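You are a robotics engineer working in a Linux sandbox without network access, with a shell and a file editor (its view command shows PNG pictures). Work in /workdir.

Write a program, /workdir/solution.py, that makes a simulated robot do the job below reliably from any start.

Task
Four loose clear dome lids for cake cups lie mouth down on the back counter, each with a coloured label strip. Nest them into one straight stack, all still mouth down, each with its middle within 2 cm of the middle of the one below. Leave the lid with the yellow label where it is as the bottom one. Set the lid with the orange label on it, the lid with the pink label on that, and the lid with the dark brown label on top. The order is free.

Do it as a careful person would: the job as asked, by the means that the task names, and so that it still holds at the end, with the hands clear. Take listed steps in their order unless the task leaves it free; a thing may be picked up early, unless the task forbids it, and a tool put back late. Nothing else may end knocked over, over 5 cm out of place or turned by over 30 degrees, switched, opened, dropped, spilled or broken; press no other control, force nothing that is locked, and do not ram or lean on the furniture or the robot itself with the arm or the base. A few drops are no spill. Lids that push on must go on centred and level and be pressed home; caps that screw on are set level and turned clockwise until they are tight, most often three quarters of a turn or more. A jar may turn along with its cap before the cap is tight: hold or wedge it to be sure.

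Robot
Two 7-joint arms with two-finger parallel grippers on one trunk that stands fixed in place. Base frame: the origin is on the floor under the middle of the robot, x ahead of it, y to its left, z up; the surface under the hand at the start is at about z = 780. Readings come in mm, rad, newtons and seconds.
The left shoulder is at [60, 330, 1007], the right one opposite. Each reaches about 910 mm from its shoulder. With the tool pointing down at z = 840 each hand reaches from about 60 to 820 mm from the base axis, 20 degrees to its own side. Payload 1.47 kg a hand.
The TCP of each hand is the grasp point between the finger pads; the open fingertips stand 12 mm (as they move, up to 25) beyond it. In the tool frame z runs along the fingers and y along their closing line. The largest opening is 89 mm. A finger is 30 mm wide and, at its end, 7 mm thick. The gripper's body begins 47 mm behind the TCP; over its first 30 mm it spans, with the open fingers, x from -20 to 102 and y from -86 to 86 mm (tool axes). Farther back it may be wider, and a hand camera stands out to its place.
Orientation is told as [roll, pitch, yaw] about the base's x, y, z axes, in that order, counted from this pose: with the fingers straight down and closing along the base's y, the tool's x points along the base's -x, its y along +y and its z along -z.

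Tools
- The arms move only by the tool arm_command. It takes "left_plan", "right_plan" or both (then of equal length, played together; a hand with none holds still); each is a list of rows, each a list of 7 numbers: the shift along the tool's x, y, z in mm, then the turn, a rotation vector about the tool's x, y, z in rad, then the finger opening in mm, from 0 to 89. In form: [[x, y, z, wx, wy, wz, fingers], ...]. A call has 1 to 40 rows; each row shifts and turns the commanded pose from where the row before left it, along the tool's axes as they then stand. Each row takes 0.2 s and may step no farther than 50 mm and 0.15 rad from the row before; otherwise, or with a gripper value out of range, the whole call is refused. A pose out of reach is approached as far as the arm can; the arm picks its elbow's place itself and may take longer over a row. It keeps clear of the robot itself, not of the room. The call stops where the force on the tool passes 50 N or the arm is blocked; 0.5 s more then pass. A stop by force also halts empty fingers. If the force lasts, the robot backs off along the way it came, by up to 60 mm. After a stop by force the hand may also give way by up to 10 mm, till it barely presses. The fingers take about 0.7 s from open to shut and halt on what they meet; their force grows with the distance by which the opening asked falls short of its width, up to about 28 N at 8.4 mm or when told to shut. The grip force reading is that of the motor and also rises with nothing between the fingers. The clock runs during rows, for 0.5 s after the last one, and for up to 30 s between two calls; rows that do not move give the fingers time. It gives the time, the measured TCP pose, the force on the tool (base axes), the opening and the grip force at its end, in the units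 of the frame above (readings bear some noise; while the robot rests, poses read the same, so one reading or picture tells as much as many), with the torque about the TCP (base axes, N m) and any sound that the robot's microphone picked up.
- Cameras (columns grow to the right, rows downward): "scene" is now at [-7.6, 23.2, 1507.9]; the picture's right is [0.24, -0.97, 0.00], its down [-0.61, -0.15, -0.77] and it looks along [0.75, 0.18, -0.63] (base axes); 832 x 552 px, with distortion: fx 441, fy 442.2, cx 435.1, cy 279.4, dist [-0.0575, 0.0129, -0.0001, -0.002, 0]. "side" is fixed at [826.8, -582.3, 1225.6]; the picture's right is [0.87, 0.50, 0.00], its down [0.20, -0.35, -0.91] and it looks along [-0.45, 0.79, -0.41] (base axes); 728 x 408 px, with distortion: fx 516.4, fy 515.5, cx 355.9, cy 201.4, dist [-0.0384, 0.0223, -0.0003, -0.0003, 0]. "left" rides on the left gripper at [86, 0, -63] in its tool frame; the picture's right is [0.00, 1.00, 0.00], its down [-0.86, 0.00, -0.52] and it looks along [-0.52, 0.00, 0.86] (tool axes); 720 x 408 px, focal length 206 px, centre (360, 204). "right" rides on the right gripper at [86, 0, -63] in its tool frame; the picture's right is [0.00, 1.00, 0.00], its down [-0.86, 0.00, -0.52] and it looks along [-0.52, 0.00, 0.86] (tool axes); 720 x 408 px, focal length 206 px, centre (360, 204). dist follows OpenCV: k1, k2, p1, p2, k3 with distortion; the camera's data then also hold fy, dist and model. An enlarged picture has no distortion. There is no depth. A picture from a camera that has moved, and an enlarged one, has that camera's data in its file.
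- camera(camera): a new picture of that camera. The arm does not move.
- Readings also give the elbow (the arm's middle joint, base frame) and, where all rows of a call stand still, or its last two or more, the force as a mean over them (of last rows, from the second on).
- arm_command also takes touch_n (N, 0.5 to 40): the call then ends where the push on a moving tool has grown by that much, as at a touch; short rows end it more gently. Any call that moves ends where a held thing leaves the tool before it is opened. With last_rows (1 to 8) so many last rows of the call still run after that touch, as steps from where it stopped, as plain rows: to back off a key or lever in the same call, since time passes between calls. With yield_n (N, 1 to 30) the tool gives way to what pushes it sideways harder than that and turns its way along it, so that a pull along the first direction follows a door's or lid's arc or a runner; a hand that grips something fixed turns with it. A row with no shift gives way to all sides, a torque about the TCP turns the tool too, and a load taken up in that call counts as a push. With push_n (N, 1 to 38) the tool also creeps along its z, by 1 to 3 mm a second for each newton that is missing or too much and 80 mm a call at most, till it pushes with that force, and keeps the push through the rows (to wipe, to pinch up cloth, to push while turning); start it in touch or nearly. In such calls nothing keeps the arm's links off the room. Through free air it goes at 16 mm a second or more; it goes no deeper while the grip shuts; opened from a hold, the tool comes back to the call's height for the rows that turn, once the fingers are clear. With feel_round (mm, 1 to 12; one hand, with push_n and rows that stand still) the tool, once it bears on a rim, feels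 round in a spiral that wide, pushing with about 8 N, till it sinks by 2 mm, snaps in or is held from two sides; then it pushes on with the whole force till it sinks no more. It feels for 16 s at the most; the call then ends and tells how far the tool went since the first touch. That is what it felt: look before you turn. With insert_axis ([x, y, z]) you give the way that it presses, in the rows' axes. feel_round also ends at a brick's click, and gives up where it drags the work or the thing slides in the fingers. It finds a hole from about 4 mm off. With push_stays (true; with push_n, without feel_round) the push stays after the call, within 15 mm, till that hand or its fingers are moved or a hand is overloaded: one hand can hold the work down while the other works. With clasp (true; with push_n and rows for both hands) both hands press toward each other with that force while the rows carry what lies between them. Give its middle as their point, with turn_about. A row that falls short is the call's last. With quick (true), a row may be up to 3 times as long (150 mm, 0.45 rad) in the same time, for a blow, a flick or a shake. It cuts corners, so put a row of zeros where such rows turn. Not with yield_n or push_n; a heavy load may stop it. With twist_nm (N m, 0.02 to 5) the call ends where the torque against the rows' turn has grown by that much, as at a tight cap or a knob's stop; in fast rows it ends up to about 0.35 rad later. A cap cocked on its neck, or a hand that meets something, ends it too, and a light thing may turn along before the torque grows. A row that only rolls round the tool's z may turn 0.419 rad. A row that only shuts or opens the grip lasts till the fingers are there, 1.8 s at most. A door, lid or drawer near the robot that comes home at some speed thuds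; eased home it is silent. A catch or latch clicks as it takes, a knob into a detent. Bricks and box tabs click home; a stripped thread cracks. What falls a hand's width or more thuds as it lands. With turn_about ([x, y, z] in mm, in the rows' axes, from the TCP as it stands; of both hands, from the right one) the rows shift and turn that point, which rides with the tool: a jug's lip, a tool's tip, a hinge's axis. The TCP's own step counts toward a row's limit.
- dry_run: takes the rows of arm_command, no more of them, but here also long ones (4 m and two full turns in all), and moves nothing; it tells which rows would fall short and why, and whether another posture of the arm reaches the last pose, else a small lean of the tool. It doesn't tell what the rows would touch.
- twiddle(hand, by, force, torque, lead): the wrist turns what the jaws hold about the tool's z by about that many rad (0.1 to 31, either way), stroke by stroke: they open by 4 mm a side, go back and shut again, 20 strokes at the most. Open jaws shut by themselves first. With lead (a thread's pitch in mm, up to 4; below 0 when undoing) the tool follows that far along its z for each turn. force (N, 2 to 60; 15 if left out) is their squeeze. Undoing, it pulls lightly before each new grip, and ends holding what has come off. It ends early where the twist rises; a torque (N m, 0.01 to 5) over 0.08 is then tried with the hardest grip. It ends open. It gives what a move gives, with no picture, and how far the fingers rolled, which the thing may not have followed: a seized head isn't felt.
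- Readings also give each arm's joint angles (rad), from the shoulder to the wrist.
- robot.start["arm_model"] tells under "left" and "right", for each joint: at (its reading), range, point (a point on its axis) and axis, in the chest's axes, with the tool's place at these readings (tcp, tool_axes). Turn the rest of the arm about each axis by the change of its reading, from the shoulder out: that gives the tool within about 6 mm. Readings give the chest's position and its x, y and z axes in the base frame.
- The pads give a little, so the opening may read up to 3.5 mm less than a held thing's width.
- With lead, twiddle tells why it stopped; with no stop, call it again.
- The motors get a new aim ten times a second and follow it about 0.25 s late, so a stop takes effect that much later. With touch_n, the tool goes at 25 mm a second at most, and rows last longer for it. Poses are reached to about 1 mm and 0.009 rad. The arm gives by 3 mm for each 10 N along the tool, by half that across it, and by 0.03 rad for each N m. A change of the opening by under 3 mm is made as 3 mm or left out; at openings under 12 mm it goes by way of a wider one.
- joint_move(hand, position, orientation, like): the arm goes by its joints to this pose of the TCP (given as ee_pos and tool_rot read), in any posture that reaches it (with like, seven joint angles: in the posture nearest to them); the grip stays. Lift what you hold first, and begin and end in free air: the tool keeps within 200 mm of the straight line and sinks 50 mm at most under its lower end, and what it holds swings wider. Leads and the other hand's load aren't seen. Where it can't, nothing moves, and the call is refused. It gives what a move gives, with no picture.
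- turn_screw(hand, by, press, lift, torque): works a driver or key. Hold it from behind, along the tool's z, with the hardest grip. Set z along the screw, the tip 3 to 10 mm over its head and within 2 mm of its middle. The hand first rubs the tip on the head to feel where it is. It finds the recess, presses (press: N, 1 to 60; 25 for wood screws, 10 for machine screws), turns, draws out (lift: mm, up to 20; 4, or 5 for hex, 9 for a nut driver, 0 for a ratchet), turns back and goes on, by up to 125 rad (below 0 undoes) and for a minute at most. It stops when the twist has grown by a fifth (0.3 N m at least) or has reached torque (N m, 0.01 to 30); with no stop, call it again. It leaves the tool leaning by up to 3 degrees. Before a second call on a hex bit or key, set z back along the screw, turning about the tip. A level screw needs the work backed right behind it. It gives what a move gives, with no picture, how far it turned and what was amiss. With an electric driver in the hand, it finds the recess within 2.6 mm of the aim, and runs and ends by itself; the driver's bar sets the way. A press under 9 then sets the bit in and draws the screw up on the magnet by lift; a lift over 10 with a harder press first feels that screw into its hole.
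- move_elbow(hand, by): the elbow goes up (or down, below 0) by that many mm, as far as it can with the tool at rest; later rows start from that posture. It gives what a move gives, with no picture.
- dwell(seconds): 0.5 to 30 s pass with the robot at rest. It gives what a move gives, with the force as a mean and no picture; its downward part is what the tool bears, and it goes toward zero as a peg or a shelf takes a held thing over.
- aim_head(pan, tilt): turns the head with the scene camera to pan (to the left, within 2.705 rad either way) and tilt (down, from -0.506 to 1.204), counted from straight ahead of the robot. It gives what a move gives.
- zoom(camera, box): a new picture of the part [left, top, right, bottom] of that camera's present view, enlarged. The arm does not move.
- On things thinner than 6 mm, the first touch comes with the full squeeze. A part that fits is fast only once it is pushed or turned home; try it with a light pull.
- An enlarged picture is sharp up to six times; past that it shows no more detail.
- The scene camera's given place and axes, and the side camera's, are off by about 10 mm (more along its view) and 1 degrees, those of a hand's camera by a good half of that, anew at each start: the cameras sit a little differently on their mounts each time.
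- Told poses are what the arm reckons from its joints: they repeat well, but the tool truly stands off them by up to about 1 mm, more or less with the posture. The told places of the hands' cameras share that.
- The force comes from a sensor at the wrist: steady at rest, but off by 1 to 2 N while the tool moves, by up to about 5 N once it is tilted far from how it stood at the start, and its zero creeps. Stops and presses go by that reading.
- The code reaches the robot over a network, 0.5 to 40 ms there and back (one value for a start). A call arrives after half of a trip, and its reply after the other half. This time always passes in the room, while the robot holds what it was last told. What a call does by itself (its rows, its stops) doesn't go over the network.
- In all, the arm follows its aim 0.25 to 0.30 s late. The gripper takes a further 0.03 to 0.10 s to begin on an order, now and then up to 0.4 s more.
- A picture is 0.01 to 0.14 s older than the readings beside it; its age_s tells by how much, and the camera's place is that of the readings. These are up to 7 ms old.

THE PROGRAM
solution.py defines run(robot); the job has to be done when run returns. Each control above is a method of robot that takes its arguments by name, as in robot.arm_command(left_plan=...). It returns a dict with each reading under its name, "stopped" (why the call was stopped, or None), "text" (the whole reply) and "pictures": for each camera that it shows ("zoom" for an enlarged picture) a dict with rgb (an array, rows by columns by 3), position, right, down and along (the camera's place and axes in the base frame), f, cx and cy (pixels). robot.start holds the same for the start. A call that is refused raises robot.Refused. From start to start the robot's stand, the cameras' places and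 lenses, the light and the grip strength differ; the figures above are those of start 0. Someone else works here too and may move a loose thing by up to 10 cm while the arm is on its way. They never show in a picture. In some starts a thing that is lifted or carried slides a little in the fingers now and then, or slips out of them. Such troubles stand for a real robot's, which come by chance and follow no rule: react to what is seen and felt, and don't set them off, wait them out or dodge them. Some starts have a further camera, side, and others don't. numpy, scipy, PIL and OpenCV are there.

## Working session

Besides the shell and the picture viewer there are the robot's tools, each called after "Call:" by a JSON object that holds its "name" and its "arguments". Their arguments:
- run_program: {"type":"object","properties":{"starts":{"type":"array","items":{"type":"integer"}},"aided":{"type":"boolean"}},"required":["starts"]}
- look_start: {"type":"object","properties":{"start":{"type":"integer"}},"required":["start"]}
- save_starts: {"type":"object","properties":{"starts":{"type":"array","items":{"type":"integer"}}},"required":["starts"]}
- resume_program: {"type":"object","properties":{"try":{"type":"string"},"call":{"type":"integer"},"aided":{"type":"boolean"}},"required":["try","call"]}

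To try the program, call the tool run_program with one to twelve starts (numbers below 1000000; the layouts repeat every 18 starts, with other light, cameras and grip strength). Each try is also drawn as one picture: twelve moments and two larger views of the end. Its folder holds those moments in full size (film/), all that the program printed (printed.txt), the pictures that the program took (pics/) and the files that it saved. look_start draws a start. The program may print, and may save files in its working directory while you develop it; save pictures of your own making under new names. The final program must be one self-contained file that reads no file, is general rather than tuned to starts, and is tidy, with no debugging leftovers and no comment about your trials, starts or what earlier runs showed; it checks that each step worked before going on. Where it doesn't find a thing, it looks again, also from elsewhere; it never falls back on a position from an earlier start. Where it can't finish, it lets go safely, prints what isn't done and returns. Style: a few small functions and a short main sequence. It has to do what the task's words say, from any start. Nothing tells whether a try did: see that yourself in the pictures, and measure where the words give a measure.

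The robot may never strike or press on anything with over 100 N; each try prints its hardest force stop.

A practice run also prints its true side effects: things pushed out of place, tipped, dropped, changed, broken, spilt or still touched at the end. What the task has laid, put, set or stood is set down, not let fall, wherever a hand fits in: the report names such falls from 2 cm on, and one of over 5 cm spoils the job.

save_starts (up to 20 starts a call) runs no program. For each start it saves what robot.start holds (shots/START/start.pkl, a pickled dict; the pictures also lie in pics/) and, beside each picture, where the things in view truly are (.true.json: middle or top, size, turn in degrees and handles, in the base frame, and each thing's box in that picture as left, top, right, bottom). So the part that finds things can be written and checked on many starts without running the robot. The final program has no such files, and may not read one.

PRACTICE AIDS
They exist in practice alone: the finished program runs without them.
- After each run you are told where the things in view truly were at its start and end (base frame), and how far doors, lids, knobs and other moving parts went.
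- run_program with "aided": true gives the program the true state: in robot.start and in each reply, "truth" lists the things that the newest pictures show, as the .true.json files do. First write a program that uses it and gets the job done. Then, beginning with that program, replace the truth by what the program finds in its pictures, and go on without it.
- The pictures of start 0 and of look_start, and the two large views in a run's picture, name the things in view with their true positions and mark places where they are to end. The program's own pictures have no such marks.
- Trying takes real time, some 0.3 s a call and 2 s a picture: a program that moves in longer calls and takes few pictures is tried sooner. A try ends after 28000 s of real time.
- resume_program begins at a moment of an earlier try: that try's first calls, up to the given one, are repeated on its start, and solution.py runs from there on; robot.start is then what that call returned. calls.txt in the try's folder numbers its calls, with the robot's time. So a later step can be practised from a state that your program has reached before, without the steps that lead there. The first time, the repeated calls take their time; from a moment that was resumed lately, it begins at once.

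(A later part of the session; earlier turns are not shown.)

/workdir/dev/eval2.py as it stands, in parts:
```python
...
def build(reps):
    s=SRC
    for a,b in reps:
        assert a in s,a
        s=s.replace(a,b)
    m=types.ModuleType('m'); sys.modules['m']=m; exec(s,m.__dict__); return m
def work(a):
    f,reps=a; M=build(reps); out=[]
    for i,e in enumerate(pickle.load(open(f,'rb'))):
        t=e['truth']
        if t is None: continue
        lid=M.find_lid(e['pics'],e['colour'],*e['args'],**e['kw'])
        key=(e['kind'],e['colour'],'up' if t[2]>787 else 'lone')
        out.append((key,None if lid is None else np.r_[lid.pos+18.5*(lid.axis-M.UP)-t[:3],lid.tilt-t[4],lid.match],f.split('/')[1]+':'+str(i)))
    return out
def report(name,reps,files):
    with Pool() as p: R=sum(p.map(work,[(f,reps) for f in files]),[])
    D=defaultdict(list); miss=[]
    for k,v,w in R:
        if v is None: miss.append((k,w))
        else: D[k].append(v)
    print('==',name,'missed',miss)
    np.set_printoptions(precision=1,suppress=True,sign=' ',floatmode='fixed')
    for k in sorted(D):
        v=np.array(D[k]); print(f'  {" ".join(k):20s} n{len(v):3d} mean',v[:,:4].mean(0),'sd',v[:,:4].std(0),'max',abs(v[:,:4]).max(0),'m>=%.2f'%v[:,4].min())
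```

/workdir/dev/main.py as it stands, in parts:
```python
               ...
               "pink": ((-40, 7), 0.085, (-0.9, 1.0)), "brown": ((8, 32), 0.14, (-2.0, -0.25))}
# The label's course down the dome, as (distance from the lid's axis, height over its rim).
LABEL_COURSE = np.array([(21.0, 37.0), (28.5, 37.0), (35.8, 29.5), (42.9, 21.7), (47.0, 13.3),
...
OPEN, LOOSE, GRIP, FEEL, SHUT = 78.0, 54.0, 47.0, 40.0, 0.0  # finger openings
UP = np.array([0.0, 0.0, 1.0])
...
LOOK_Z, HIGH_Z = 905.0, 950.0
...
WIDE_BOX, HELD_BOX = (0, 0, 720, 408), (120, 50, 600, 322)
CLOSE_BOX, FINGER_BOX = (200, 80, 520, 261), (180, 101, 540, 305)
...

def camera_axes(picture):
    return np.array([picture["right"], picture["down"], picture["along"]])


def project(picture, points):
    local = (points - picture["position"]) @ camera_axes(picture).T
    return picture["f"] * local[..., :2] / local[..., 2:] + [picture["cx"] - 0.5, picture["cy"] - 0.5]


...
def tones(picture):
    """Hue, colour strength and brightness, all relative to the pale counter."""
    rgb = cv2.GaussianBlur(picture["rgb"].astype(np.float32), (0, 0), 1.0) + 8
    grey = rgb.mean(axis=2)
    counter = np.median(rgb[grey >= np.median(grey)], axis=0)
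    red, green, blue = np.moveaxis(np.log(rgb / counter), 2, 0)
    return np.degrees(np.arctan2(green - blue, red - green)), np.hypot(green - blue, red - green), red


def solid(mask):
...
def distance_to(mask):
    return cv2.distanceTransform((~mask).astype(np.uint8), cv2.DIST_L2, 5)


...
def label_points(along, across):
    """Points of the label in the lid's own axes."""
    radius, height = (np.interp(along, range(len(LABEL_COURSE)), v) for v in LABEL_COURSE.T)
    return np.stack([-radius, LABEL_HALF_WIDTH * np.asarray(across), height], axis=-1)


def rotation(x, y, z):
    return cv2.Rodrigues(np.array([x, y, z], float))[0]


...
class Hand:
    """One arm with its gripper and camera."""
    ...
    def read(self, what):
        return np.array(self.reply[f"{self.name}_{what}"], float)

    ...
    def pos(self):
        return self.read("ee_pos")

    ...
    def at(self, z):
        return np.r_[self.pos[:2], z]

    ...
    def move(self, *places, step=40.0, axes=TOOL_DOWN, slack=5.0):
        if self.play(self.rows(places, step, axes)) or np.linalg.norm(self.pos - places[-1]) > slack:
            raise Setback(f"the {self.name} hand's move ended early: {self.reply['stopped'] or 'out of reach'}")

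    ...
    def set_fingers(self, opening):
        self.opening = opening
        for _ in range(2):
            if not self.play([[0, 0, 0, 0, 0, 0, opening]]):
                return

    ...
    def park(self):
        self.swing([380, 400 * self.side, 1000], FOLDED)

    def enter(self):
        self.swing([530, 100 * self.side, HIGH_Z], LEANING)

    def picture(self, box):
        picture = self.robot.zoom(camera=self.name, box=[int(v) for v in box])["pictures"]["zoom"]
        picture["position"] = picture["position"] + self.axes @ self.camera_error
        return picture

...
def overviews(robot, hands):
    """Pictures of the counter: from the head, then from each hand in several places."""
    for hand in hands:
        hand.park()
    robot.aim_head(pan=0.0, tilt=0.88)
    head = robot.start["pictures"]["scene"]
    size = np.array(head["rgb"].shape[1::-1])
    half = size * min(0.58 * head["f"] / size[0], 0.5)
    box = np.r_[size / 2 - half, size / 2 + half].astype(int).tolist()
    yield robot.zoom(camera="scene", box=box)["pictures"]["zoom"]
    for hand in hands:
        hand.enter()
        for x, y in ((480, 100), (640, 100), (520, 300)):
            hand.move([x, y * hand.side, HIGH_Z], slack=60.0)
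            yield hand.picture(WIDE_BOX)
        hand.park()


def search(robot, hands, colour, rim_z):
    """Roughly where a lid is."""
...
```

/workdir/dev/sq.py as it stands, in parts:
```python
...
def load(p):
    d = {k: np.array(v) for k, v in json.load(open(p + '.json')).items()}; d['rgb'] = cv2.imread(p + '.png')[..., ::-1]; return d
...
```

View /tmp/dbg.png

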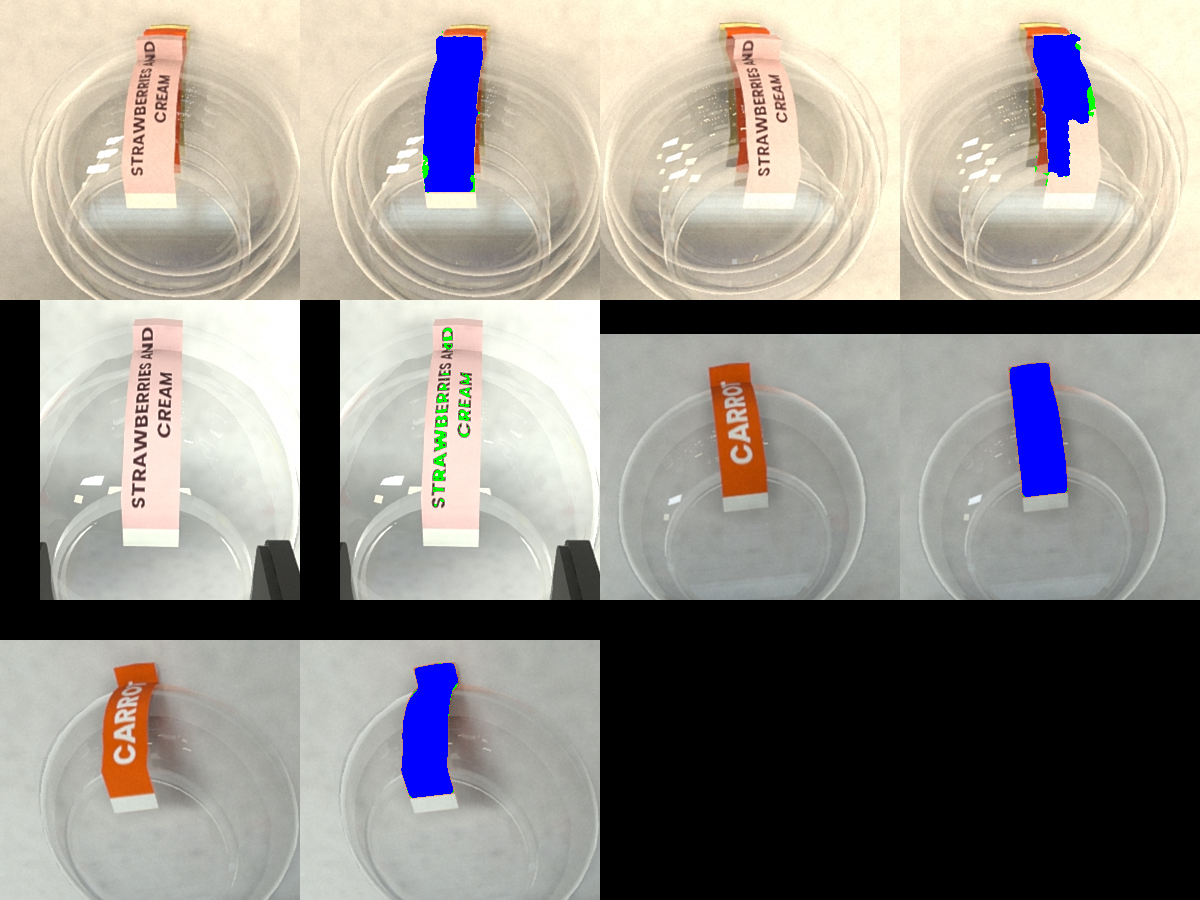

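```bash
cd /workdir; ls runs/*/finds.pkl | wc -l; ls runs/*/finds.pkl | tr '\n' ' '; python3 - <<'E'
import pickle,sys,glob,numpy as np,cv2
sys.path.insert(0,'dev'); import main as M
def region(p,t,shape=1.0):
    last=6
    fac=np.array([M.label_points([i,i,i+1,i+1],[-.6,.6,.6,-.6]) for i in range(last)])
    d=np.zeros(p['rgb'].shape[:2],np.uint8)
    for c in M.project(p,fac@M.rotation(0,0,np.radians(t[3])).T*shape+t[:3]): cv2.fillConvexPoly(d,np.round(c).astype(np.int32),1)
    return d>0
def tones2(p):
    rgb=cv2.GaussianBlur(p["rgb"].astype(np.float32),(0,0),1.0)
    ok=rgb[rgb.max(2)<245]; g=ok.mean(1)
    ref=np.median(ok[g>=np.median(g)],axis=0)
    r,g,b=np.moveaxis(np.log((rgb+8)/(ref+8)),2,0)
    return np.degrees(np.arctan2(g-b,r-g)),np.hypot(g-b,r-g),r
for f in ['runs/023_start3/finds.pkl','runs/023_start5/finds.pkl','runs/024_start11/finds.pkl']:
    for i,e in enumerate(pickle.load(open(f,'rb'))):
        if e['colour']!='pink': continue
        for p in e['pics']:
            m=region(p,e['truth'])
            if m.sum()<20: continue
            s=''
            for T in (M.tones,tones2):
                h,st,br=T(p); k=m&(br>np.percentile(br[m],55))
                far=(M.distance_to(m)>25)&(h>-45)&(h<12)&(br>-.5)
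                s+=f" | hue {np.percentile(h[k],[10,50,90]).round()} st {np.percentile(st[k],[10,50,90]).round(3)} bg>.05: {(st[far]>.05).sum()}"
            print(f[5:16],i,e['kind'],'clip %.2f'%(p['rgb'].max(2)>250).mean(),s)
E
```

```text
27
runs/010_start0/finds.pkl runs/011_start0/finds.pkl runs/011_start1/finds.pkl runs/011_start2/finds.pkl runs/011_start3/finds.pkl runs/012_start10/finds.pkl runs/012_start11/finds.pkl runs/012_start12/finds.pkl runs/012_start13/finds.pkl runs/012_start14/finds.pkl runs/012_start15/finds.pkl runs/012_start4/finds.pkl runs/012_start5/finds.pkl runs/012_start6/finds.pkl runs/012_start7/finds.pkl runs/012_start8/finds.pkl runs/012_start9/finds.pkl runs/023_start0/finds.pkl runs/023_start11/finds.pkl runs/023_start3/finds.pkl runs/023_start5/finds.pkl runs/024_start1/finds.pkl runs/024_start11/finds.pkl runs/024_start14/finds.pkl runs/024_start16/finds.pkl runs/024_start17/finds.pkl runs/024_start4/finds.pkl 023_start3/ 8 search clip 0.00  | hue [-138.  -74.   86.] st [0.002 0.006 0.009] bg>.05: 6050 | hue [-138.  -74.   86.] st [0.002 0.006 0.009] bg>.05: 6050
023_start3/ 9 two clip 0.00  | hue [ -6.  -3. 125.] st [0.024 0.159 0.166] bg>.05: 0 | hue [ -6.  -3. 124.] st [0.024 0.159 0.166] bg>.05: 0
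023_start3/ 9 two clip 0.01  | hue [ -5.  -2. 141.] st [0.026 0.145 0.156] bg>.05: 0 | hue [ -5.  -2. 135.] st [0.024 0.147 0.158] bg>.05: 0
023_start3/ 10 two clip 0.00  | hue [-7. -4.  2.] st [0.054 0.162 0.17 ] bg>.05: 0 | hue [-7. -4.  2.] st [0.054 0.162 0.17 ] bg>.05: 0
023_start3/ 10 two clip 0.01  | hue [-6. -3. 32.] st [0.043 0.131 0.15 ] bg>.05: 0 | hue [-5. -3. 24.] st [0.039 0.135 0.154] bg>.05: 0
023_start3/ 12 two clip 0.00  | hue [ -7.  -3. 126.] st [0.022 0.162 0.168] bg>.05: 0 | hue [ -7.  -3. 126.] st [0.022 0.162 0.168] bg>.05: 0
023_start3/ 12 two clip 0.00  | hue [ -6.  -2. 140.] st [0.026 0.148 0.156] bg>.05: 0 | hue [ -6.  -2. 135.] st [0.023 0.151 0.159] bg>.05: 0
023_start3/ 13 held clip 0.02  | hue [-6. -3. -1.] st [0.152 0.162 0.168] bg>.05: 351 | hue [-6. -3. -1.] st [0.152 0.162 0.169] bg>.05: 349
023_start3/ 15 two clip 0.35  | hue [-12.  -6.  -1.] st [0.05  0.11  0.148] bg>.05: 76 | hue [ -9.  -3. 167.] st [0.063 0.097 0.135] bg>.05: 27
023_start3/ 15 two clip 0.39  | hue [-111.   -7.   -0.] st [0.051 0.074 0.125] bg>.05: 720 | hue [-127.   -2.    5.] st [0.027 0.05  0.102] bg>.05: 1
023_start3/ 18 two clip 0.00  | hue [-2.  1.  3.] st [0.161 0.17  0.175] bg>.05: 27 | hue [-2.  1.  3.] st [0.161 0.17  0.175] bg>.05: 27
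023_start3/ 18 two clip 0.00  | hue [-3. -1.  2.] st [0.16  0.166 0.171] bg>.05: 31 | hue [-3. -1.  2.] st [0.16  0.166 0.171] bg>.05: 31
023_start3/ 21 side clip 0.00  | hue [-5. -2.  0.] st [0.144 0.15  0.166] bg>.05: 212 | hue [-5. -2.  0.] st [0.144 0.15  0.166] bg>.05: 212
023_start5/ 8 search clip 0.00  | hue [-76.  -6.  -4.] st [0.019 0.103 0.133] bg>.05: 10109 | hue [-75.  -6.  -4.] st [0.019 0.103 0.133] bg>.05: 10119
023_start5/ 9 two clip 0.26  | hue [-2. -1.  1.] st [0.155 0.167 0.171] bg>.05: 0 | hue [-3. -1.  1.] st [0.154 0.166 0.17 ] bg>.05: 0
023_start5/ 9 two clip 0.00  | hue [-3. -2. -0.] st [0.143 0.15  0.159] bg>.05: 0 | hue [-3. -2. -0.] st [0.143 0.15  0.159] bg>.05: 0
023_start5/ 11 two clip 0.04  | hue [-4. -1.  1.] st [0.159 0.167 0.173] bg>.05: 0 | hue [-3. -1.  1.] st [0.156 0.164 0.17 ] bg>.05: 0
023_start5/ 11 two clip 0.00  | hue [-4. -2. -0.] st [0.137 0.147 0.153] bg>.05: 0 | hue [-4. -2. -0.] st [0.138 0.147 0.154] bg>.05: 0
023_start5/ 12 held clip 0.58  | hue [15. 23. 26.] st [0.098 0.109 0.16 ] bg>.05: 0 | hue [-1. -0.  1.] st [0.102 0.114 0.168] bg>.05: 184
023_start5/ 13 search clip 0.00  | hue [-88.  -7.  -5.] st [0.014 0.102 0.136] bg>.05: 10095 | hue [-88.  -7.  -5.] st [0.014 0.102 0.136] bg>.05: 10103
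023_start5/ 14 two clip 0.00  | hue [-3. -1.  0.] st [0.161 0.167 0.173] bg>.05: 0 | hue [-3. -2. -0.] st [0.16  0.166 0.172] bg>.05: 0
023_start5/ 14 two clip 0.00  | hue [-3. -2. -0.] st [0.141 0.149 0.161] bg>.05: 0 | hue [-3. -2. -0.] st [0.141 0.149 0.161] bg>.05: 0
023_start5/ 16 two clip 0.00  | hue [-3. -1.  1.] st [0.161 0.168 0.173] bg>.05: 0 | hue [-3. -1.  0.] st [0.16  0.167 0.173] bg>.05: 0
023_start5/ 16 two clip 0.01  | hue [-4. -2. -1.] st [0.126 0.146 0.156] bg>.05: 0 | hue [-4. -3. -1.] st [0.128 0.149 0.159] bg>.05: 0
023_start5/ 17 held clip 0.02  | hue [-2. -0.  1.] st [0.159 0.163 0.169] bg>.05: 280 | hue [-2. -0.  1.] st [0.159 0.163 0.169] bg>.05: 282
023_start5/ 19 two clip 0.24  | hue [-4. -2.  0.] st [0.149 0.162 0.169] bg>.05: 25 | hue [-4. -2. -1.] st [0.148 0.161 0.168] bg>.05: 50
023_start5/ 19 two clip 0.09  | hue [-6. -3. -1.] st [0.103 0.119 0.157] bg>.05: 13 | hue [-5. -2. -0.] st [0.109 0.125 0.164] bg>.05: 21
023_start5/ 22 two clip 0.00  | hue [-4. -1.  0.] st [0.164 0.171 0.176] bg>.05: 26 | hue [-4. -1.  0.] st [0.164 0.171 0.176] bg>.05: 26
023_start5/ 22 two clip 0.00  | hue [-6. -2. -1.] st [0.16  0.167 0.174] bg>.05: 24 | hue [-6. -2. -1.] st [0.16  0.167 0.174] bg>.05: 24
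023_start5/ 25 side clip 0.00  | hue [-6. -4. -2.] st [0.141 0.148 0.163] bg>.05: 191 | hue [-6. -4. -2.] st [0.141 0.148 0.163] bg>.05: 192
024_start11 8 search clip 0.00  | hue [-125. -100.  -62.] st [0.006 0.009 0.014] bg>.05: 10006 | hue [-125. -100.  -62.] st [0.006 0.009 0.014] bg>.05: 10006
024_start11 9 two clip 0.00  | hue [-4. -3. -1.] st [0.163 0.168 0.174] bg>.05: 0 | hue [-4. -3. -1.] st [0.163 0.168 0.174] bg>.05: 0
024_start11 9 two clip 0.00  | hue [-4. -2. -1.] st [0.158 0.163 0.167] bg>.05: 0 | hue [-4. -2. -1.] st [0.158 0.163 0.167] bg>.05: 0
024_start11 11 two clip 0.03  | hue [-4. -3. -1.] st [0.164 0.169 0.175] bg>.05: 6 | hue [-4. -3. -1.] st [0.161 0.166 0.171] bg>.05: 0
024_start11 11 two clip 0.00  | hue [-5. -3. -2.] st [0.145 0.151 0.155] bg>.05: 0 | hue [-4. -3. -2.] st [0.145 0.151 0.155] bg>.05: 0
024_start11 12 held clip 0.02  | hue [-4. -2. -1.] st [0.159 0.164 0.168] bg>.05: 361 | hue [-4. -2. -1.] st [0.16  0.164 0.168] bg>.05: 376
024_start11 14 two clip 0.00  | hue [-4. -3. -2.] st [0.16  0.167 0.177] bg>.05: 61 | hue [-4. -3. -2.] st [0.16  0.167 0.177] bg>.05: 61
024_start11 14 two clip 0.02  | hue [-5. -3. -2.] st [0.13  0.154 0.16 ] bg>.05: 20 | hue [-5. -3. -2.] st [0.135 0.159 0.165] bg>.05: 29
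024_start11 17 two clip 0.00  | hue [-4. -2. -1.] st [0.166 0.171 0.176] bg>.05: 44 | hue [-4. -2. -1.] st [0.166 0.171 0.176] bg>.05: 44
024_start11 17 two clip 0.00  | hue [-5. -3. -2.] st [0.158 0.163 0.169] bg>.05: 24 | hue [-5. -3. -2.] st [0.158 0.163 0.169] bg>.05: 24
024_start11 20 side clip 0.00  | hue [-7. -5. -3.] st [0.147 0.155 0.165] bg>.05: 974 | hue [-7. -5. -3.] st [0.147 0.155 0.165] bg>.05: 974
```

Call:
{"name": "save_starts", "arguments": {"starts": [18,19,20,21,22,23,24,25,26,27,28,29,30,31,32,33,34,35,36,37]}}

```text
shots/18: start.pkl, pics/000_scene.true.json, pics/000_right.true.json, pics/000_left.true.json, pics/000_side.true.json
shots/19: start.pkl, pics/000_scene.true.json, pics/000_right.true.json, pics/000_left.true.json, pics/000_side.true.json
shots/20: start.pkl, pics/000_scene.true.json, pics/000_right.true.json, pics/000_left.true.json, pics/000_side.true.json
shots/21: start.pkl, pics/000_scene.true.json, pics/000_right.true.json, pics/000_left.true.json, pics/000_side.true.json
shots/22: start.pkl, pics/000_scene.true.json, pics/000_right.true.json, pics/000_left.true.json, pics/000_side.true.json
shots/23: start.pkl, pics/000_scene.true.json, pics/000_right.true.json, pics/000_left.true.json, pics/000_side.true.json
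shots/24: start.pkl, pics/000_scene.true.json, pics/000_right.true.json, pics/000_left.true.json, pics/000_side.true.json
shots/25: start.pkl, pics/000_scene.true.json, pics/000_right.true.json, pics/000_left.true.json, pics/000_side.true.json
shots/26: start.pkl, pics/000_scene.true.json, pics/000_right.true.json, pics/000_left.true.json, pics/000_side.true.json
shots/27: start.pkl, pics/000_scene.true.json, pics/000_right.true.json, pics/000_left.true.json, pics/000_side.true.json
shots/28: start.pkl, pics/000_scene.true.json, pics/000_right.true.json, pics/000_left.true.json, pics/000_side.true.json
shots/29: start.pkl, pics/000_scene.true.json, pics/000_right.true.json, pics/000_left.true.json, pics/000_side.true.json
shots/30: start.pkl, pics/000_scene.true.json, pics/000_right.true.json, pics/000_left.true.json, pics/000_side.true.json
shots/31: start.pkl, pics/000_scene.true.json, pics/000_right.true.json, pics/000_left.true.json, pics/000_side.true.json
shots/32: start.pkl, pics/000_scene.true.json, pics/000_right.true.json, pics/000_left.true.json, pics/000_side.true.json
shots/33: start.pkl, pics/000_scene.true.json, pics/000_right.true.json, pics/000_left.true.json, pics/000_side.true.json
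shots/34: start.pkl, pics/000_scene.true.json, pics/000_right.true.json, pics/000_left.true.json, pics/000_side.true.json
shots/35: start.pkl, pics/000_scene.true.json, pics/000_right.true.json, pics/000_left.true.json, pics/000_side.true.json
shots/36: start.pkl, pics/000_scene.true.json, pics/000_right.true.json, pics/000_left.true.json, pics/000_side.true.json
shots/37: start.pkl, pics/000_scene.true.json, pics/000_right.true.json, pics/000_left.true.json, pics/000_side.true.json
```

Call:
{"name": "save_starts", "arguments": {"starts": [38,39,40,41,42,43,44,45,46,47,48,49,50,51,52,53,54,55,56,57]}}

```text
shots/38: start.pkl, pics/000_scene.true.json, pics/000_right.true.json, pics/000_left.true.json, pics/000_side.true.json
shots/39: start.pkl, pics/000_scene.true.json, pics/000_right.true.json, pics/000_left.true.json, pics/000_side.true.json
shots/40: start.pkl, pics/000_scene.true.json, pics/000_right.true.json, pics/000_left.true.json, pics/000_side.true.json
shots/41: start.pkl, pics/000_scene.true.json, pics/000_right.true.json, pics/000_left.true.json, pics/000_side.true.json
shots/42: start.pkl, pics/000_scene.true.json, pics/000_right.true.json, pics/000_left.true.json, pics/000_side.true.json
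shots/43: start.pkl, pics/000_scene.true.json, pics/000_right.true.json, pics/000_left.true.json, pics/000_side.true.json
shots/44: start.pkl, pics/000_scene.true.json, pics/000_right.true.json, pics/000_left.true.json, pics/000_side.true.json
shots/45: start.pkl, pics/000_scene.true.json, pics/000_right.true.json, pics/000_left.true.json, pics/000_side.true.json
shots/46: start.pkl, pics/000_scene.true.json, pics/000_right.true.json, pics/000_left.true.json, pics/000_side.true.json
shots/47: start.pkl, pics/000_scene.true.json, pics/000_right.true.json, pics/000_left.true.json, pics/000_side.true.json
shots/48: start.pkl, pics/000_scene.true.json, pics/000_right.true.json, pics/000_left.true.json, pics/000_side.true.json
shots/49: start.pkl, pics/000_scene.true.json, pics/000_right.true.json, pics/000_left.true.json, pics/000_side.true.json
shots/50: start.pkl, pics/000_scene.true.json, pics/000_right.true.json, pics/000_left.true.json, pics/000_side.true.json
shots/51: start.pkl, pics/000_scene.true.json, pics/000_right.true.json, pics/000_left.true.json, pics/000_side.true.json
shots/52: start.pkl, pics/000_scene.true.json, pics/000_right.true.json, pics/000_left.true.json, pics/000_side.true.json
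shots/53: start.pkl, pics/000_scene.true.json, pics/000_right.true.json, pics/000_left.true.json, pics/000_side.true.json
shots/54: start.pkl, pics/000_scene.true.json, pics/000_right.true.json, pics/000_left.true.json, pics/000_side.true.json
shots/55: start.pkl, pics/000_scene.true.json, pics/000_right.true.json, pics/000_left.true.json, pics/000_side.true.json
shots/56: start.pkl, pics/000_scene.true.json, pics/000_right.true.json, pics/000_left.true.json, pics/000_side.true.json
shots/57: start.pkl, pics/000_scene.true.json, pics/000_right.true.json, pics/000_left.true.json, pics/000_side.true.json
```

Call:
{"name": "save_starts", "arguments": {"starts": [58,59,60,61,62,63,64,65,66,67,68,69,70,71,72,73,74,75,76,77]}}

```text
shots/58: start.pkl, pics/000_scene.true.json, pics/000_right.true.json, pics/000_left.true.json, pics/000_side.true.json
shots/59: start.pkl, pics/000_scene.true.json, pics/000_right.true.json, pics/000_left.true.json, pics/000_side.true.json
shots/60: start.pkl, pics/000_scene.true.json, pics/000_right.true.json, pics/000_left.true.json, pics/000_side.true.json
shots/61: start.pkl, pics/000_scene.true.json, pics/000_right.true.json, pics/000_left.true.json, pics/000_side.true.json
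shots/62: start.pkl, pics/000_scene.true.json, pics/000_right.true.json, pics/000_left.true.json, pics/000_side.true.json
shots/63: start.pkl, pics/000_scene.true.json, pics/000_right.true.json, pics/000_left.true.json, pics/000_side.true.json
shots/64: start.pkl, pics/000_scene.true.json, pics/000_right.true.json, pics/000_left.true.json, pics/000_side.true.json
shots/65: start.pkl, pics/000_scene.true.json, pics/000_right.true.json, pics/000_left.true.json, pics/000_side.true.json
shots/66: start.pkl, pics/000_scene.true.json, pics/000_right.true.json, pics/000_left.true.json, pics/000_side.true.json
shots/67: start.pkl, pics/000_scene.true.json, pics/000_right.true.json, pics/000_left.true.json, pics/000_side.true.json
shots/68: start.pkl, pics/000_scene.true.json, pics/000_right.true.json, pics/000_left.true.json, pics/000_side.true.json
shots/69: start.pkl, pics/000_scene.true.json, pics/000_right.true.json, pics/000_left.true.json, pics/000_side.true.json
shots/70: start.pkl, pics/000_scene.true.json, pics/000_right.true.json, pics/000_left.true.json, pics/000_side.true.json
shots/71: start.pkl, pics/000_scene.true.json, pics/000_right.true.json, pics/000_left.true.json, pics/000_side.true.json
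shots/72: start.pkl, pics/000_scene.true.json, pics/000_right.true.json, pics/000_left.true.json, pics/000_side.true.json
shots/73: start.pkl, pics/000_scene.true.json, pics/000_right.true.json, pics/000_left.true.json, pics/000_side.true.json
shots/74: start.pkl, pics/000_scene.true.json, pics/000_right.true.json, pics/000_left.true.json, pics/000_side.true.json
shots/75: start.pkl, pics/000_scene.true.json, pics/000_right.true.json, pics/000_left.true.json, pics/000_side.true.json
shots/76: start.pkl, pics/000_scene.true.json, pics/000_right.true.json, pics/000_left.true.json, pics/000_side.true.json
shots/77: start.pkl, pics/000_scene.true.json, pics/000_right.true.json, pics/000_left.true.json, pics/000_side.true.json
```

```bash
cd /workdir; python3 - <<'E'
import pickle,glob,numpy as np,json
rows=[]
for d in sorted(glob.glob('shots/*'), key=lambda s:int(s.split('/')[1])):
    s=pickle.load(open(d+'/start.pkl','rb'))
    r=[int(d[6:])]
    for h in ('left','right','scene'):
        a=s['pictures'][h]['rgb'].astype(float); g=a.mean(2)
        m=np.median(a[g>np.percentile(g,75)],axis=0)
        r.append((round((a.max(2)>250).mean(),2),m.astype(int).tolist()))
    rows.append(r)
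for k,n in ((1,'left'),(2,'right'),(3,'scene')):
    o=sorted(rows,key=lambda r:-max(r[k][1])-100*r[k][0])
    print(n,'bright',[(r[0],r[k]) for r in o[:8]]); print('  dark',[(r[0],r[k][1]) for r in o[-4:]])
    o=sorted(rows,key=lambda r:r[k][1][0]/r[k][1][2]); print('  cast',[(r[0],r[k][1]) for r in o[:3]+o[-3:]])
print([r for r in rows if r[0] in (3,5)])
print(open('shots/30/pics/000_scene.true.json').read()[:600])
E
```

```text
left bright [(24, (np.float64(0.3), [255, 255, 243])), (40, (np.float64(0.14), [248, 252, 244])), (43, (np.float64(0.09), [222, 240, 247])), (76, (np.float64(0.07), [226, 241, 242])), (68, (np.float64(0.02), [239, 220, 197])), (36, (np.float64(0.03), [237, 234, 216])), (21, (np.float64(0.01), [231, 236, 226])), (30, (np.float64(0.01), [233, 233, 213]))]
  dark [(15, [171, 174, 169]), (55, [166, 172, 173]), (16, [162, 169, 161]), (8, [168, 166, 159])]
  cast [(43, [222, 240, 247]), (71, [182, 194, 200]), (76, [226, 241, 242]), (68, [239, 220, 197]), (4, [213, 200, 173]), (65, [224, 203, 181])]
right bright [(75, (np.float64(0.24), [255, 255, 241])), (6, (np.float64(0.21), [254, 252, 231])), (5, (np.float64(0.2), [254, 254, 246])), (30, (np.float64(0.09), [243, 248, 223])), (21, (np.float64(0.04), [243, 240, 228])), (11, (np.float64(0.03), [234, 242, 234])), (9, (np.float64(0.04), [234, 237, 223])), (45, (np.float64(0.01), [239, 235, 219]))]
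  dark [(66, [175, 175, 162]), (62, [174, 169, 153]), (23, [165, 168, 165]), (16, [141, 144, 139])]
  cast [(46, [201, 215, 220]), (70, [201, 211, 218]), (38, [181, 190, 193]), (31, [209, 199, 177]), (77, [218, 205, 181]), (3, [233, 218, 192])]
scene bright [(58, (np.float64(0.09), [246, 245, 231])), (68, (np.float64(0.09), [236, 232, 215])), (23, (np.float64(0.06), [224, 228, 229])), (65, (np.float64(0.07), [225, 227, 215])), (27, (np.float64(0.06), [227, 221, 209])), (64, (np.float64(0.02), [231, 224, 217])), (34, (np.float64(0.05), [226, 216, 196])), (42, (np.float64(0.08), [223, 220, 201]))]
  dark [(41, [172, 178, 179]), (31, [174, 178, 168]), (52, [174, 173, 173]), (16, [159, 162, 159])]
  cast [(21, [184, 204, 203]), (47, [177, 188, 190]), (53, [196, 212, 209]), (34, [226, 216, 196]), (35, [218, 208, 186]), (13, [189, 179, 161])]
[[3, (np.float64(0.0), [224, 209, 186]), (np.float64(0.0), [233, 218, 192]), (np.float64(0.02), [213, 208, 189])], [5, (np.float64(0.0), [211, 212, 202]), (np.float64(0.2), [254, 254, 246]), (np.float64(0.06), [217, 217, 206])]]
{"time_s": 0.0, "things": [{"name": "carrot dome lid", "centre": [506.0, 224.0, 798.0], "size": [111.0, 111.0, 37.0], "yaw": -88.0, "tilt": 0, "foot_top_z": [780.0, 817.0], "box": [363, 256, 419, 303]}, {"name": "confetti dome lid", "centre": [514.0, 25.0, 798.0], "size": [111.0, 111.0, 37.0], "yaw": -88.0, "tilt": 0, "foot_top_z": [780.0, 817.0], "box": [463, 269, 521, 318]}, {"name": "strawberries and cream dome lid", "centre": [523.0, -175.0, 798.0], "size": [111.0, 111.0, 37.0], "yaw": -88.0, "tilt": 0, "foot_top_z": [780.0, 817.0], "box": [567, 282, 626, 333]}, {"name": "smores dome lid",
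```

```bash
cd /workdir; cat > dev/t15.py <<'E'


def run(robot):
    hands = [Hand(robot, "left"), Hand(robot, "right")]
    clip = {h: (robot.start['pictures'][h]['rgb'].max(2) > 250).mean() for h in ('left', 'right')}
    hand = hands[clip['right'] > clip['left']]
    for h in hands: h.park()
    hand.enter(); hand.move([500, 100 * hand.side, LOOK_Z])
    def shot(box=CLOSE_BOX):
        a = hand.picture(box)['rgb']; return f"{np.percentile(a.max(2), 75):.0f}/{(a.max(2) > 250).mean():.2f}"
    print(hand.name, 'no wait', [shot() for _ in range(3)], 'wide', shot(WIDE_BOX))
    out = []
    for _ in range(14):
        robot.dwell(seconds=3.0); out.append(shot())
    print('every 3 s', out)
E
cat dev/main.py dev/t15.py > solution.py
```

```text
(no output)
```

Call:
{"name": "run_program", "arguments": {"starts": [24,75,5], "aided": true}}

```text
start 24: the program crashed; ended at 0 s after 0 calls; force stops 0; side effects: none; picture: runs/028_start24/film.png
truly, at the start (base frame, mm): carrot dome lid middle [553.0, 274.0, 798.0], turned -88.0 degrees; confetti dome lid middle [559.0, 74.0, 798.0], turned -88.0 degrees; strawberries and cream dome lid middle [565.0, -126.0, 798.0], turned -88.0 degrees; smores dome lid middle [706.0, 179.0, 798.0], turned -88.0 degrees; top back counter drawer middle [639.0, 408.0, 674.0], slid to 0.0 (shut 0.0, open 475.0)
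truly, at the end (base frame, mm): carrot dome lid middle [553.0, 274.0, 798.0], turned -88.0 degrees; confetti dome lid middle [559.0, 74.0, 798.0], turned -88.0 degrees; strawberries and cream dome lid middle [565.0, -126.0, 798.0], turned -88.0 degrees; smores dome lid middle [706.0, 179.0, 798.0], turned -88.0 degrees; top back counter drawer middle [639.0, 408.0, 674.0], slid to 0.0 (shut 0.0, open 475.0)
truly, parts that move: top back counter drawer slides from 0 (shut) to 475 (open) mm: 0 at the start, 0 to 0 on the way, 0 at the end
Traceback (most recent call last):
  File "solution.py", line 534, in run
    hand = hands[clip['right'] > clip['left']]
           ~~~~~^^^^^^^^^^^^^^^^^^^^^^^^^^^^^^
TypeError: list indices must be integers or slices, not numpy.bool

start 75: the program crashed; ended at 0 s after 0 calls; force stops 0; side effects: none; picture: runs/028_start75/film.png
truly, at the start (base frame, mm): carrot dome lid middle [565.0, 259.0, 798.0], turned -91.0 degrees; confetti dome lid middle [563.0, 59.0, 798.0], turned -91.0 degrees; strawberries and cream dome lid middle [561.0, -141.0, 798.0], turned -91.0 degrees; smores dome lid middle [714.0, 157.0, 798.0], turned -91.0 degrees
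truly, at the end (base frame, mm): carrot dome lid middle [565.0, 259.0, 798.0], turned -91.0 degrees; confetti dome lid middle [563.0, 59.0, 798.0], turned -91.0 degrees; strawberries and cream dome lid middle [561.0, -141.0, 798.0], turned -91.0 degrees; smores dome lid middle [714.0, 157.0, 798.0], turned -91.0 degrees
Traceback (most recent call last):
  File "solution.py", line 534, in run
    hand = hands[clip['right'] > clip['left']]
           ~~~~~^^^^^^^^^^^^^^^^^^^^^^^^^^^^^^
TypeError: list indices must be integers or slices, not numpy.bool

start 5: the program crashed; ended at 0 s after 0 calls; force stops 0; side effects: none; picture: runs/028_start5/film.png
truly, at the start (base frame, mm): carrot dome lid middle [545.0, 216.0, 798.0], turned -90.0 degrees; confetti dome lid middle [544.0, 16.0, 798.0], turned -90.0 degrees; strawberries and cream dome lid middle [543.0, -184.0, 798.0], turned -90.0 degrees; smores dome lid middle [695.0, 116.0, 798.0], turned -90.0 degrees; top back counter drawer middle [636.0, 347.0, 674.0], slid to 0.0 (shut 0.0, open 475.0)
truly, at the end (base frame, mm): carrot dome lid middle [545.0, 216.0, 798.0], turned -90.0 degrees; confetti dome lid middle [544.0, 16.0, 798.0], turned -90.0 degrees; strawberries and cream dome lid middle [543.0, -184.0, 798.0], turned -90.0 degrees; smores dome lid middle [695.0, 116.0, 798.0], turned -90.0 degrees; top back counter drawer middle [636.0, 347.0, 674.0], slid to 0.0 (shut 0.0, open 475.0)
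truly, parts that move: top back counter drawer slides from 0 (shut) to 475 (open) mm: 0 at the start, 0 to 0 on the way, 0 at the end
Traceback (most recent call last):
  File "solution.py", line 534, in run
    hand = hands[clip['right'] > clip['left']]
           ~~~~~^^^^^^^^^^^^^^^^^^^^^^^^^^^^^^
TypeError: list indices must be integers or slices, not numpy.bool
```

```bash
cd /workdir; sed -i "s/hands\[clip\['right'\] > clip\['left'\]\]/hands[int(clip['right'] > clip['left'])]/" dev/t15.py; cat dev/main.py dev/t15.py > solution.py
```

```text
(no output)
```

Call:
{"name": "run_program", "arguments": {"starts": [24,75,5], "aided": true}}

```text
start 24: the program ran to its end; ended at 57 s after 36 calls; force stops 0; side effects: none; picture: runs/029_start24/film.png
truly, at the start (base frame, mm): carrot dome lid middle [553.0, 274.0, 798.0], turned -88.0 degrees; confetti dome lid middle [559.0, 74.0, 798.0], turned -88.0 degrees; strawberries and cream dome lid middle [565.0, -126.0, 798.0], turned -88.0 degrees; smores dome lid middle [706.0, 179.0, 798.0], turned -88.0 degrees; top back counter drawer middle [639.0, 408.0, 674.0], slid to 0.0 (shut 0.0, open 475.0)
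truly, at the end (base frame, mm): carrot dome lid middle [553.0, 274.0, 798.0], turned -88.0 degrees; confetti dome lid middle [559.0, 74.0, 798.0], turned -88.0 degrees; strawberries and cream dome lid middle [565.0, -126.0, 798.0], turned -88.0 degrees; smores dome lid middle [706.0, 179.0, 798.0], turned -88.0 degrees; top back counter drawer middle [639.0, 408.0, 674.0], slid to 0.0 (shut 0.0, open 475.0); dotted jumbo gift mug middle [917.0, 34.0, 948.0], turned -98.0 degrees; teacher gift box middle [777.0, -501.0, 842.0], turned -88.0 degrees
truly, parts that move: top back counter drawer slides from 0 (shut) to 475 (open) mm: 0 at the start, 0 to 0 on the way, 0 at the end
left no wait ['217/0.00', '232/0.08', '218/0.00'] wide 251/0.27
every 3 s ['201/0.00', '215/0.00', '204/0.00', '212/0.00', '210/0.00', '215/0.00', '208/0.00', '216/0.00', '219/0.00', '216/0.00', '208/0.00', '187/0.00', '219/0.00', '221/0.01']

start 75: the program ran to its end; ended at 58 s after 36 calls; force stops 0; side effects: none; picture: runs/029_start75/film.png
truly, at the start (base frame, mm): carrot dome lid middle [565.0, 259.0, 798.0], turned -91.0 degrees; confetti dome lid middle [563.0, 59.0, 798.0], turned -91.0 degrees; strawberries and cream dome lid middle [561.0, -141.0, 798.0], turned -91.0 degrees; smores dome lid middle [714.0, 157.0, 798.0], turned -91.0 degrees
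truly, at the end (base frame, mm): carrot dome lid middle [565.0, 259.0, 798.0], turned -91.0 degrees; confetti dome lid middle [563.0, 59.0, 798.0], turned -91.0 degrees; strawberries and cream dome lid middle [561.0, -141.0, 798.0], turned -91.0 degrees; smores dome lid middle [714.0, 157.0, 798.0], turned -91.0 degrees; top back counter drawer middle [656.0, 389.0, 674.0], slid to 0.0 (shut 0.0, open 475.0); dotted jumbo gift mug middle [919.0, 4.0, 948.0], turned -101.0 degrees; dotted jumbo gift mug middle [926.0, -250.0, 948.0], turned -71.0 degrees
truly, parts that move: top back counter drawer slides from 0 (shut) to 475 (open) mm: 0 at the start, 0 to 0 on the way, 0 at the end
right no wait ['255/0.39', '241/0.00', '255/0.44'] wide 255/0.38
every 3 s ['252/0.30', '239/0.00', '255/0.39', '253/0.32', '251/0.27', '255/0.37', '250/0.24', '243/0.03', '255/0.41', '241/0.00', '223/0.00', '250/0.23', '245/0.08', '255/0.42']

start 5: the program ran to its end; ended at 58 s after 36 calls; force stops 0; side effects: none; picture: runs/029_start5/film.png
truly, at the start (base frame, mm): carrot dome lid middle [545.0, 216.0, 798.0], turned -90.0 degrees; confetti dome lid middle [544.0, 16.0, 798.0], turned -90.0 degrees; strawberries and cream dome lid middle [543.0, -184.0, 798.0], turned -90.0 degrees; smores dome lid middle [695.0, 116.0, 798.0], turned -90.0 degrees; top back counter drawer middle [636.0, 347.0, 674.0], slid to 0.0 (shut 0.0, open 475.0)
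truly, at the end (base frame, mm): carrot dome lid middle [545.0, 216.0, 798.0], turned -90.0 degrees; confetti dome lid middle [544.0, 16.0, 798.0], turned -90.0 degrees; strawberries and cream dome lid middle [543.0, -184.0, 798.0], turned -90.0 degrees; smores dome lid middle [695.0, 116.0, 798.0], turned -90.0 degrees; dotted jumbo gift mug middle [901.0, -36.0, 948.0], turned -100.0 degrees; top back counter drawer middle [636.0, 347.0, 674.0], slid to 0.0 (shut 0.0, open 475.0); dotted jumbo gift mug middle [909.0, -290.0, 948.0], turned -70.0 degrees
truly, parts that move: top back counter drawer slides from 0 (shut) to 475 (open) mm: 0 at the start, 0 to 0 on the way, 0 at the end
right no wait ['249/0.23', '234/0.01', '245/0.12'] wide 231/0.00
every 3 s ['232/0.00', '246/0.17', '242/0.03', '233/0.00', '239/0.01', '231/0.00', '228/0.00', '254/0.31', '244/0.11', '255/0.39', '236/0.01', '246/0.15', '239/0.01', '243/0.06']
```

```bash
cd /workdir; python3 - <<'E'
s=open('dev/eval2.py').read()
s=s.replace("f,reps=a; M=build(reps); out=[]","f,reps,level,only=a; M=build(reps); out=[]")
s=s.replace("        if t is None: continue\n","""        if t is None or only and e['colour'] not in only: continue
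        if level:
            if e['kind']=='search': continue
            for p in e['pics']:
                g=max(1,level/np.percentile(p['rgb'].max(2),75)); p['rgb']=np.clip(p['rgb']*float(g),0,255).astype(np.uint8)
""")
s=s.replace("def report(name,reps,files):","def report(name,reps,files,level=0,only=None):").replace("[(f,reps) for f in files]","[(f,reps,level,only) for f in files]")
s=s.replace("print('==',name,'missed',miss)","print('==',name,'missed',len(miss),'of',len(R),[k[0]+' '+w[4:] for k,w in miss[:6]])")
open('dev/eval2.py','w').write(s)
E
cat > /tmp/e.py <<'E'
import sys; sys.path.insert(0,'dev')
from eval2 import *
files=sorted(glob.glob('runs/02[34]*/finds.pkl'))
ref=('''    grey = rgb.mean(axis=2)
    counter = np.median(rgb[grey >= np.median(grey)], axis=0)
''','''    sound = rgb[rgb.max(axis=2) < 253]
    counter = np.median(sound[sound[:, 1] >= np.median(sound[:, 1])], axis=0)
''')
def boost(th): return ('''    return np.degrees(np.arctan2(green - blue''',f'''    red = np.where((rgb[..., 0] > 258) & (red > green + {th}), np.maximum(red, green + 0.15), red)
    return np.degrees(np.arctan2(green - blue''')
for level in (255,280):
    print('#########',level)
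    report('now',[],files,level,['pink'])
    report('ref',[ref],files,level,['pink'])
    report('ref+boost .03',[ref,boost(.03)],files,level,['pink'])
E
time python3 /tmp/e.py
```

```text
######### 255
== now missed 20 of 60 ['side start0:20', 'two start3:9', 'two start3:10', 'two start3:12', 'side start3:21', 'held start5:12']
  held pink up         n  8 mean [-0.6  0.3  0.2  0.1] sd [ 1.3  0.7  1.0  0.1] max [ 3.9  1.8  1.6  0.2] m>=0.73
  side pink up         n  4 mean [ 2.1 -7.7 -7.6  1.0] sd [ 1.3  6.5  2.1  0.5] max [  4.2  17.2  11.0   1.9] m>=0.63
  two pink lone        n 13 mean [-0.5 -1.5 -0.9  3.0] sd [ 0.9  1.2  1.4  1.8] max [ 1.7  4.3  2.7  6.4] m>=0.76
  two pink up          n 15 mean [-0.1 -0.8 -2.0  2.6] sd [ 1.9  1.1  1.3  1.6] max [ 6.1  2.7  4.5  6.3] m>=0.78
== ref missed 17 of 60 ['side start0:20', 'two start3:9', 'two start3:10', 'two start3:12', 'two start3:15', 'two start14:11']
  held pink up         n  9 mean [-0.5  0.3  0.4  0.1] sd [ 1.3  0.7  1.0  0.1] max [ 3.9  1.8  1.7  0.3] m>=0.74
  side pink up         n  6 mean [ 2.0 -7.0 -7.6  0.8] sd [ 1.2  5.4  5.0  0.5] max [  3.8  18.1  17.6   1.6] m>=0.60
  two pink lone        n 14 mean [-0.4 -1.3 -0.8  2.9] sd [ 0.8  1.5  1.3  1.7] max [ 1.8  3.4  2.8  6.9] m>=0.76
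  two pink up          n 14 mean [ 0.5 -1.1 -2.3  2.0] sd [ 1.0  1.0  1.3  0.7] max [ 2.1  2.9  4.4  2.9] m>=0.80
== ref+boost .03 missed 8 of 60 ['two start3:9', 'two start11:17', 'two start16:9', 'two start16:11', 'held start16:12', 'two start16:14']
  held pink up         n  9 mean [-0.5  0.2  0.6  0.1] sd [ 1.3  0.7  0.8  0.1] max [ 3.9  1.8  1.8  0.3] m>=0.92
  side pink up         n  8 mean [-0.0  2.8  1.9  0.4] sd [ 0.8  4.1  4.0  0.6] max [  1.3  11.7   8.9   2.0] m>=0.78
  two pink lone        n 20 mean [ 0.1  0.2 -0.7  1.3] sd [ 1.3  1.2  1.2  0.6] max [ 3.7  2.2  2.8  2.8] m>=0.94
  two pink up          n 15 mean [ 0.4 -0.2 -2.3  2.8] sd [ 1.5  1.1  1.4  1.3] max [ 4.0  1.8  4.4  6.4] m>=0.90
######### 280
== now missed 59 of 60 ['two start0:9', 'two start0:11', 'held start0:12', 'two start0:14', 'two start0:17', 'side start0:20']
  held pink up         n  1 mean [-4.2  1.8  2.1  0.1] sd [ 0.0  0.0  0.0  0.0] max [ 4.2  1.8  2.1  0.1] m>=0.93
== ref missed 50 of 60 ['two start0:9', 'two start0:11', 'two start0:14', 'two start0:17', 'side start0:20', 'two start3:9']
  held pink up         n  5 mean [-0.8  0.3  0.3  0.1] sd [ 1.6  0.8  0.6  0.1] max [ 3.8  1.9  1.4  0.2] m>=0.62
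  two pink up          n  5 mean [ 0.7  1.1 -3.1  3.2] sd [ 1.0  1.2  1.2  1.3] max [ 2.1  2.8  4.7  5.5] m>=0.77
== ref+boost .03 missed 40 of 60 ['two start0:9', 'side start0:20', 'two start3:9', 'two start3:10', 'two start3:12', 'two start3:15']
  held pink up         n  7 mean [-0.9  0.0  1.2  0.1] sd [ 1.4  0.7  1.0  0.1] max [ 4.1  1.6  2.1  0.3] m>=0.67
  side pink up         n  2 mean [  2.5 -10.4  -6.6   1.0] sd [ 0.3  1.2  1.8  0.5] max [  2.8  11.6   8.4   1.5] m>=0.60
  two pink lone        n  1 mean [-1.4 -1.8  0.1  6.4] sd [ 0.0  0.0  0.0  0.0] max [ 1.4  1.8  0.1  6.4] m>=0.75
  two pink up          n 10 mean [ 0.3 -1.0 -2.5  3.5] sd [ 1.0  1.2  1.3  2.3] max [ 1.7  2.7  4.4  9.5] m>=0.76
real	0m34.372s
user	1m4.101s
sys	0m3.163s
```

```bash
cd /workdir; python3 - <<'E'
s=open('dev/main.py').read()
def rep(a,b):
    global s
    assert s.count(a)==1,(s.count(a),a)
    s=s.replace(a,b)
rep('''    rgb = cv2.GaussianBlur(picture["rgb"].astype(np.float32), (0, 0), 1.0) + 8
    grey = rgb.mean(axis=2)
    counter = np.median(rgb[grey >= np.median(grey)], axis=0)
    red, green, blue = np.moveaxis(np.log(rgb / counter), 2, 0)
''','''    rgb = cv2.GaussianBlur(picture["rgb"].astype(np.float32), (0, 0), 1.0)
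    sound = rgb[rgb.max(axis=2) < BURNT_OUT - 5]
    counter = np.median(sound[sound[:, 1] >= np.median(sound[:, 1])], axis=0)
    red, green, blue = np.moveaxis(np.log((rgb + 8) / (counter + 8)), 2, 0)
    redder_than_shown = (rgb[..., 0] > BURNT_OUT) & (red > green + 0.03)
    red = np.where(redder_than_shown, np.maximum(red, green + 0.15), red)
''')
rep('''# The label's course''','''BURNT_OUT = 250  # pixel values above this are clipped
# The label's course''')
rep('''        picture = self.robot.zoom(camera=self.name, box=[int(v) for v in box])["pictures"]["zoom"]
''','''        picture = take_picture(self.robot, self.name, box)
''')
rep('''    box = np.r_[size / 2 - half, size / 2 + half].astype(int).tolist()
    yield robot.zoom(camera="scene", box=box)["pictures"]["zoom"]
''','''    yield take_picture(robot, "scene", np.r_[size / 2 - half, size / 2 + half])
''')
rep('''def camera_axes(picture):''','''def take_picture(robot, camera, box):
    """An enlarged picture, taken again while much of it is burnt out."""
    shots = []
    while len(shots) < 4 and all(burnt > 0.1 for burnt, _ in shots):
        picture = robot.zoom(camera=camera, box=[int(v) for v in box])["pictures"]["zoom"]
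        shots.append((np.mean(picture["rgb"].max(axis=2) > BURNT_OUT), picture))
    return min(shots, key=lambda shot: shot[0])[1]


def camera_axes(picture):''')
open('dev/main.py','w').write(s)
E
cat > dev/t16.py <<'E'


def run(robot):
    import re, json
    hands = [Hand(robot, "left"), Hand(robot, "right")]
    hand = hands[0]
    for h in hands: h.park()
    hand.enter()
    rng = np.random.default_rng(int(abs(robot.start['pictures']['scene']['position'][0]) * 1000))
    last = {}
    def truth():
        for o in hand.reply.get('truth', []):
            if 'carrot' in o['name']: last['o'] = o
        return np.array(last['o']['centre']) - [0, 0, 18], last['o']['tilt']
    stops = []
    play = hand.play
    def logged(rows, **k):
        r = play(rows, **k)
        if r: stops.append(hand.reply['stopped'])
        return r
    hand.play = logged
    hand.move([500, 230, LOOK_Z])
    res = []
    for n in range(75):
        v = 'ABCDE'[n % 5]
        stops.clear()
        p, _ = truth(); p[2] = 780
        place = p + np.r_[1 + rng.normal(0, .8), rng.normal(0, .8), 54.6 + dict(B=1, C=2).get(v, 0)]
        rec = dict(v=v)
        try:
            hand.move(place + 10 * UP, step=25.0)
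            hand.move(place, step=5.0)
            rec['z'] = float(hand.pos[2])
            if v == 'D':
                hand.set_fingers(54.0); hand.move(hand.pos + 3 * UP)
            if v == 'E':
                hand.set_fingers(60.0); hand.opening = GRIP
                hand.play([[0, 0, -1.0, 0, 0, 0, 60], [0, 0, -0.8, 0, 0, 0, 53], [0, 0, 0, 0, 0, 0, GRIP]])
            else: hand.set_fingers(GRIP)
            rec['fz'] = float(hand.read('ft_force')[2]); rec['z1'] = float(hand.pos[2])
            hand.move(place + 40 * UP, place + [0, 30, 40], place + 40 * UP, place + 12 * UP, step=30.0)
            q, tilt = truth()
            rec.update(hang=float(hand.pos[2] - q[2]), tilt=tilt, op=float(hand.read('opening')), gf=float(hand.read('grip_force')))
            hand.move(hand.at(780 + min(rec['hang'], 60) + 1.5), step=5.0)
        except Setback as e: rec['sb'] = 1
        rec['stops'] = [int(m[1]) if (m := re.search(r'at (\d+) N', s)) else s[-70:][:30] if 'left the tool' not in s else 'slip' for s in stops]
        hand.set_fingers(OPEN)
        if hand.pos[2] < 843: hand.play([[0, 0, -8, 0, 0, 0, OPEN]])
        res.append(rec)
    json.dump(res, open('res.json', 'w'))
    print([(r['v'], r['stops']) for r in res if r['stops']])
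E
cat dev/main.py dev/t16.py > solution.py; python3 -c "import solution"
```

```text
(no output)
```

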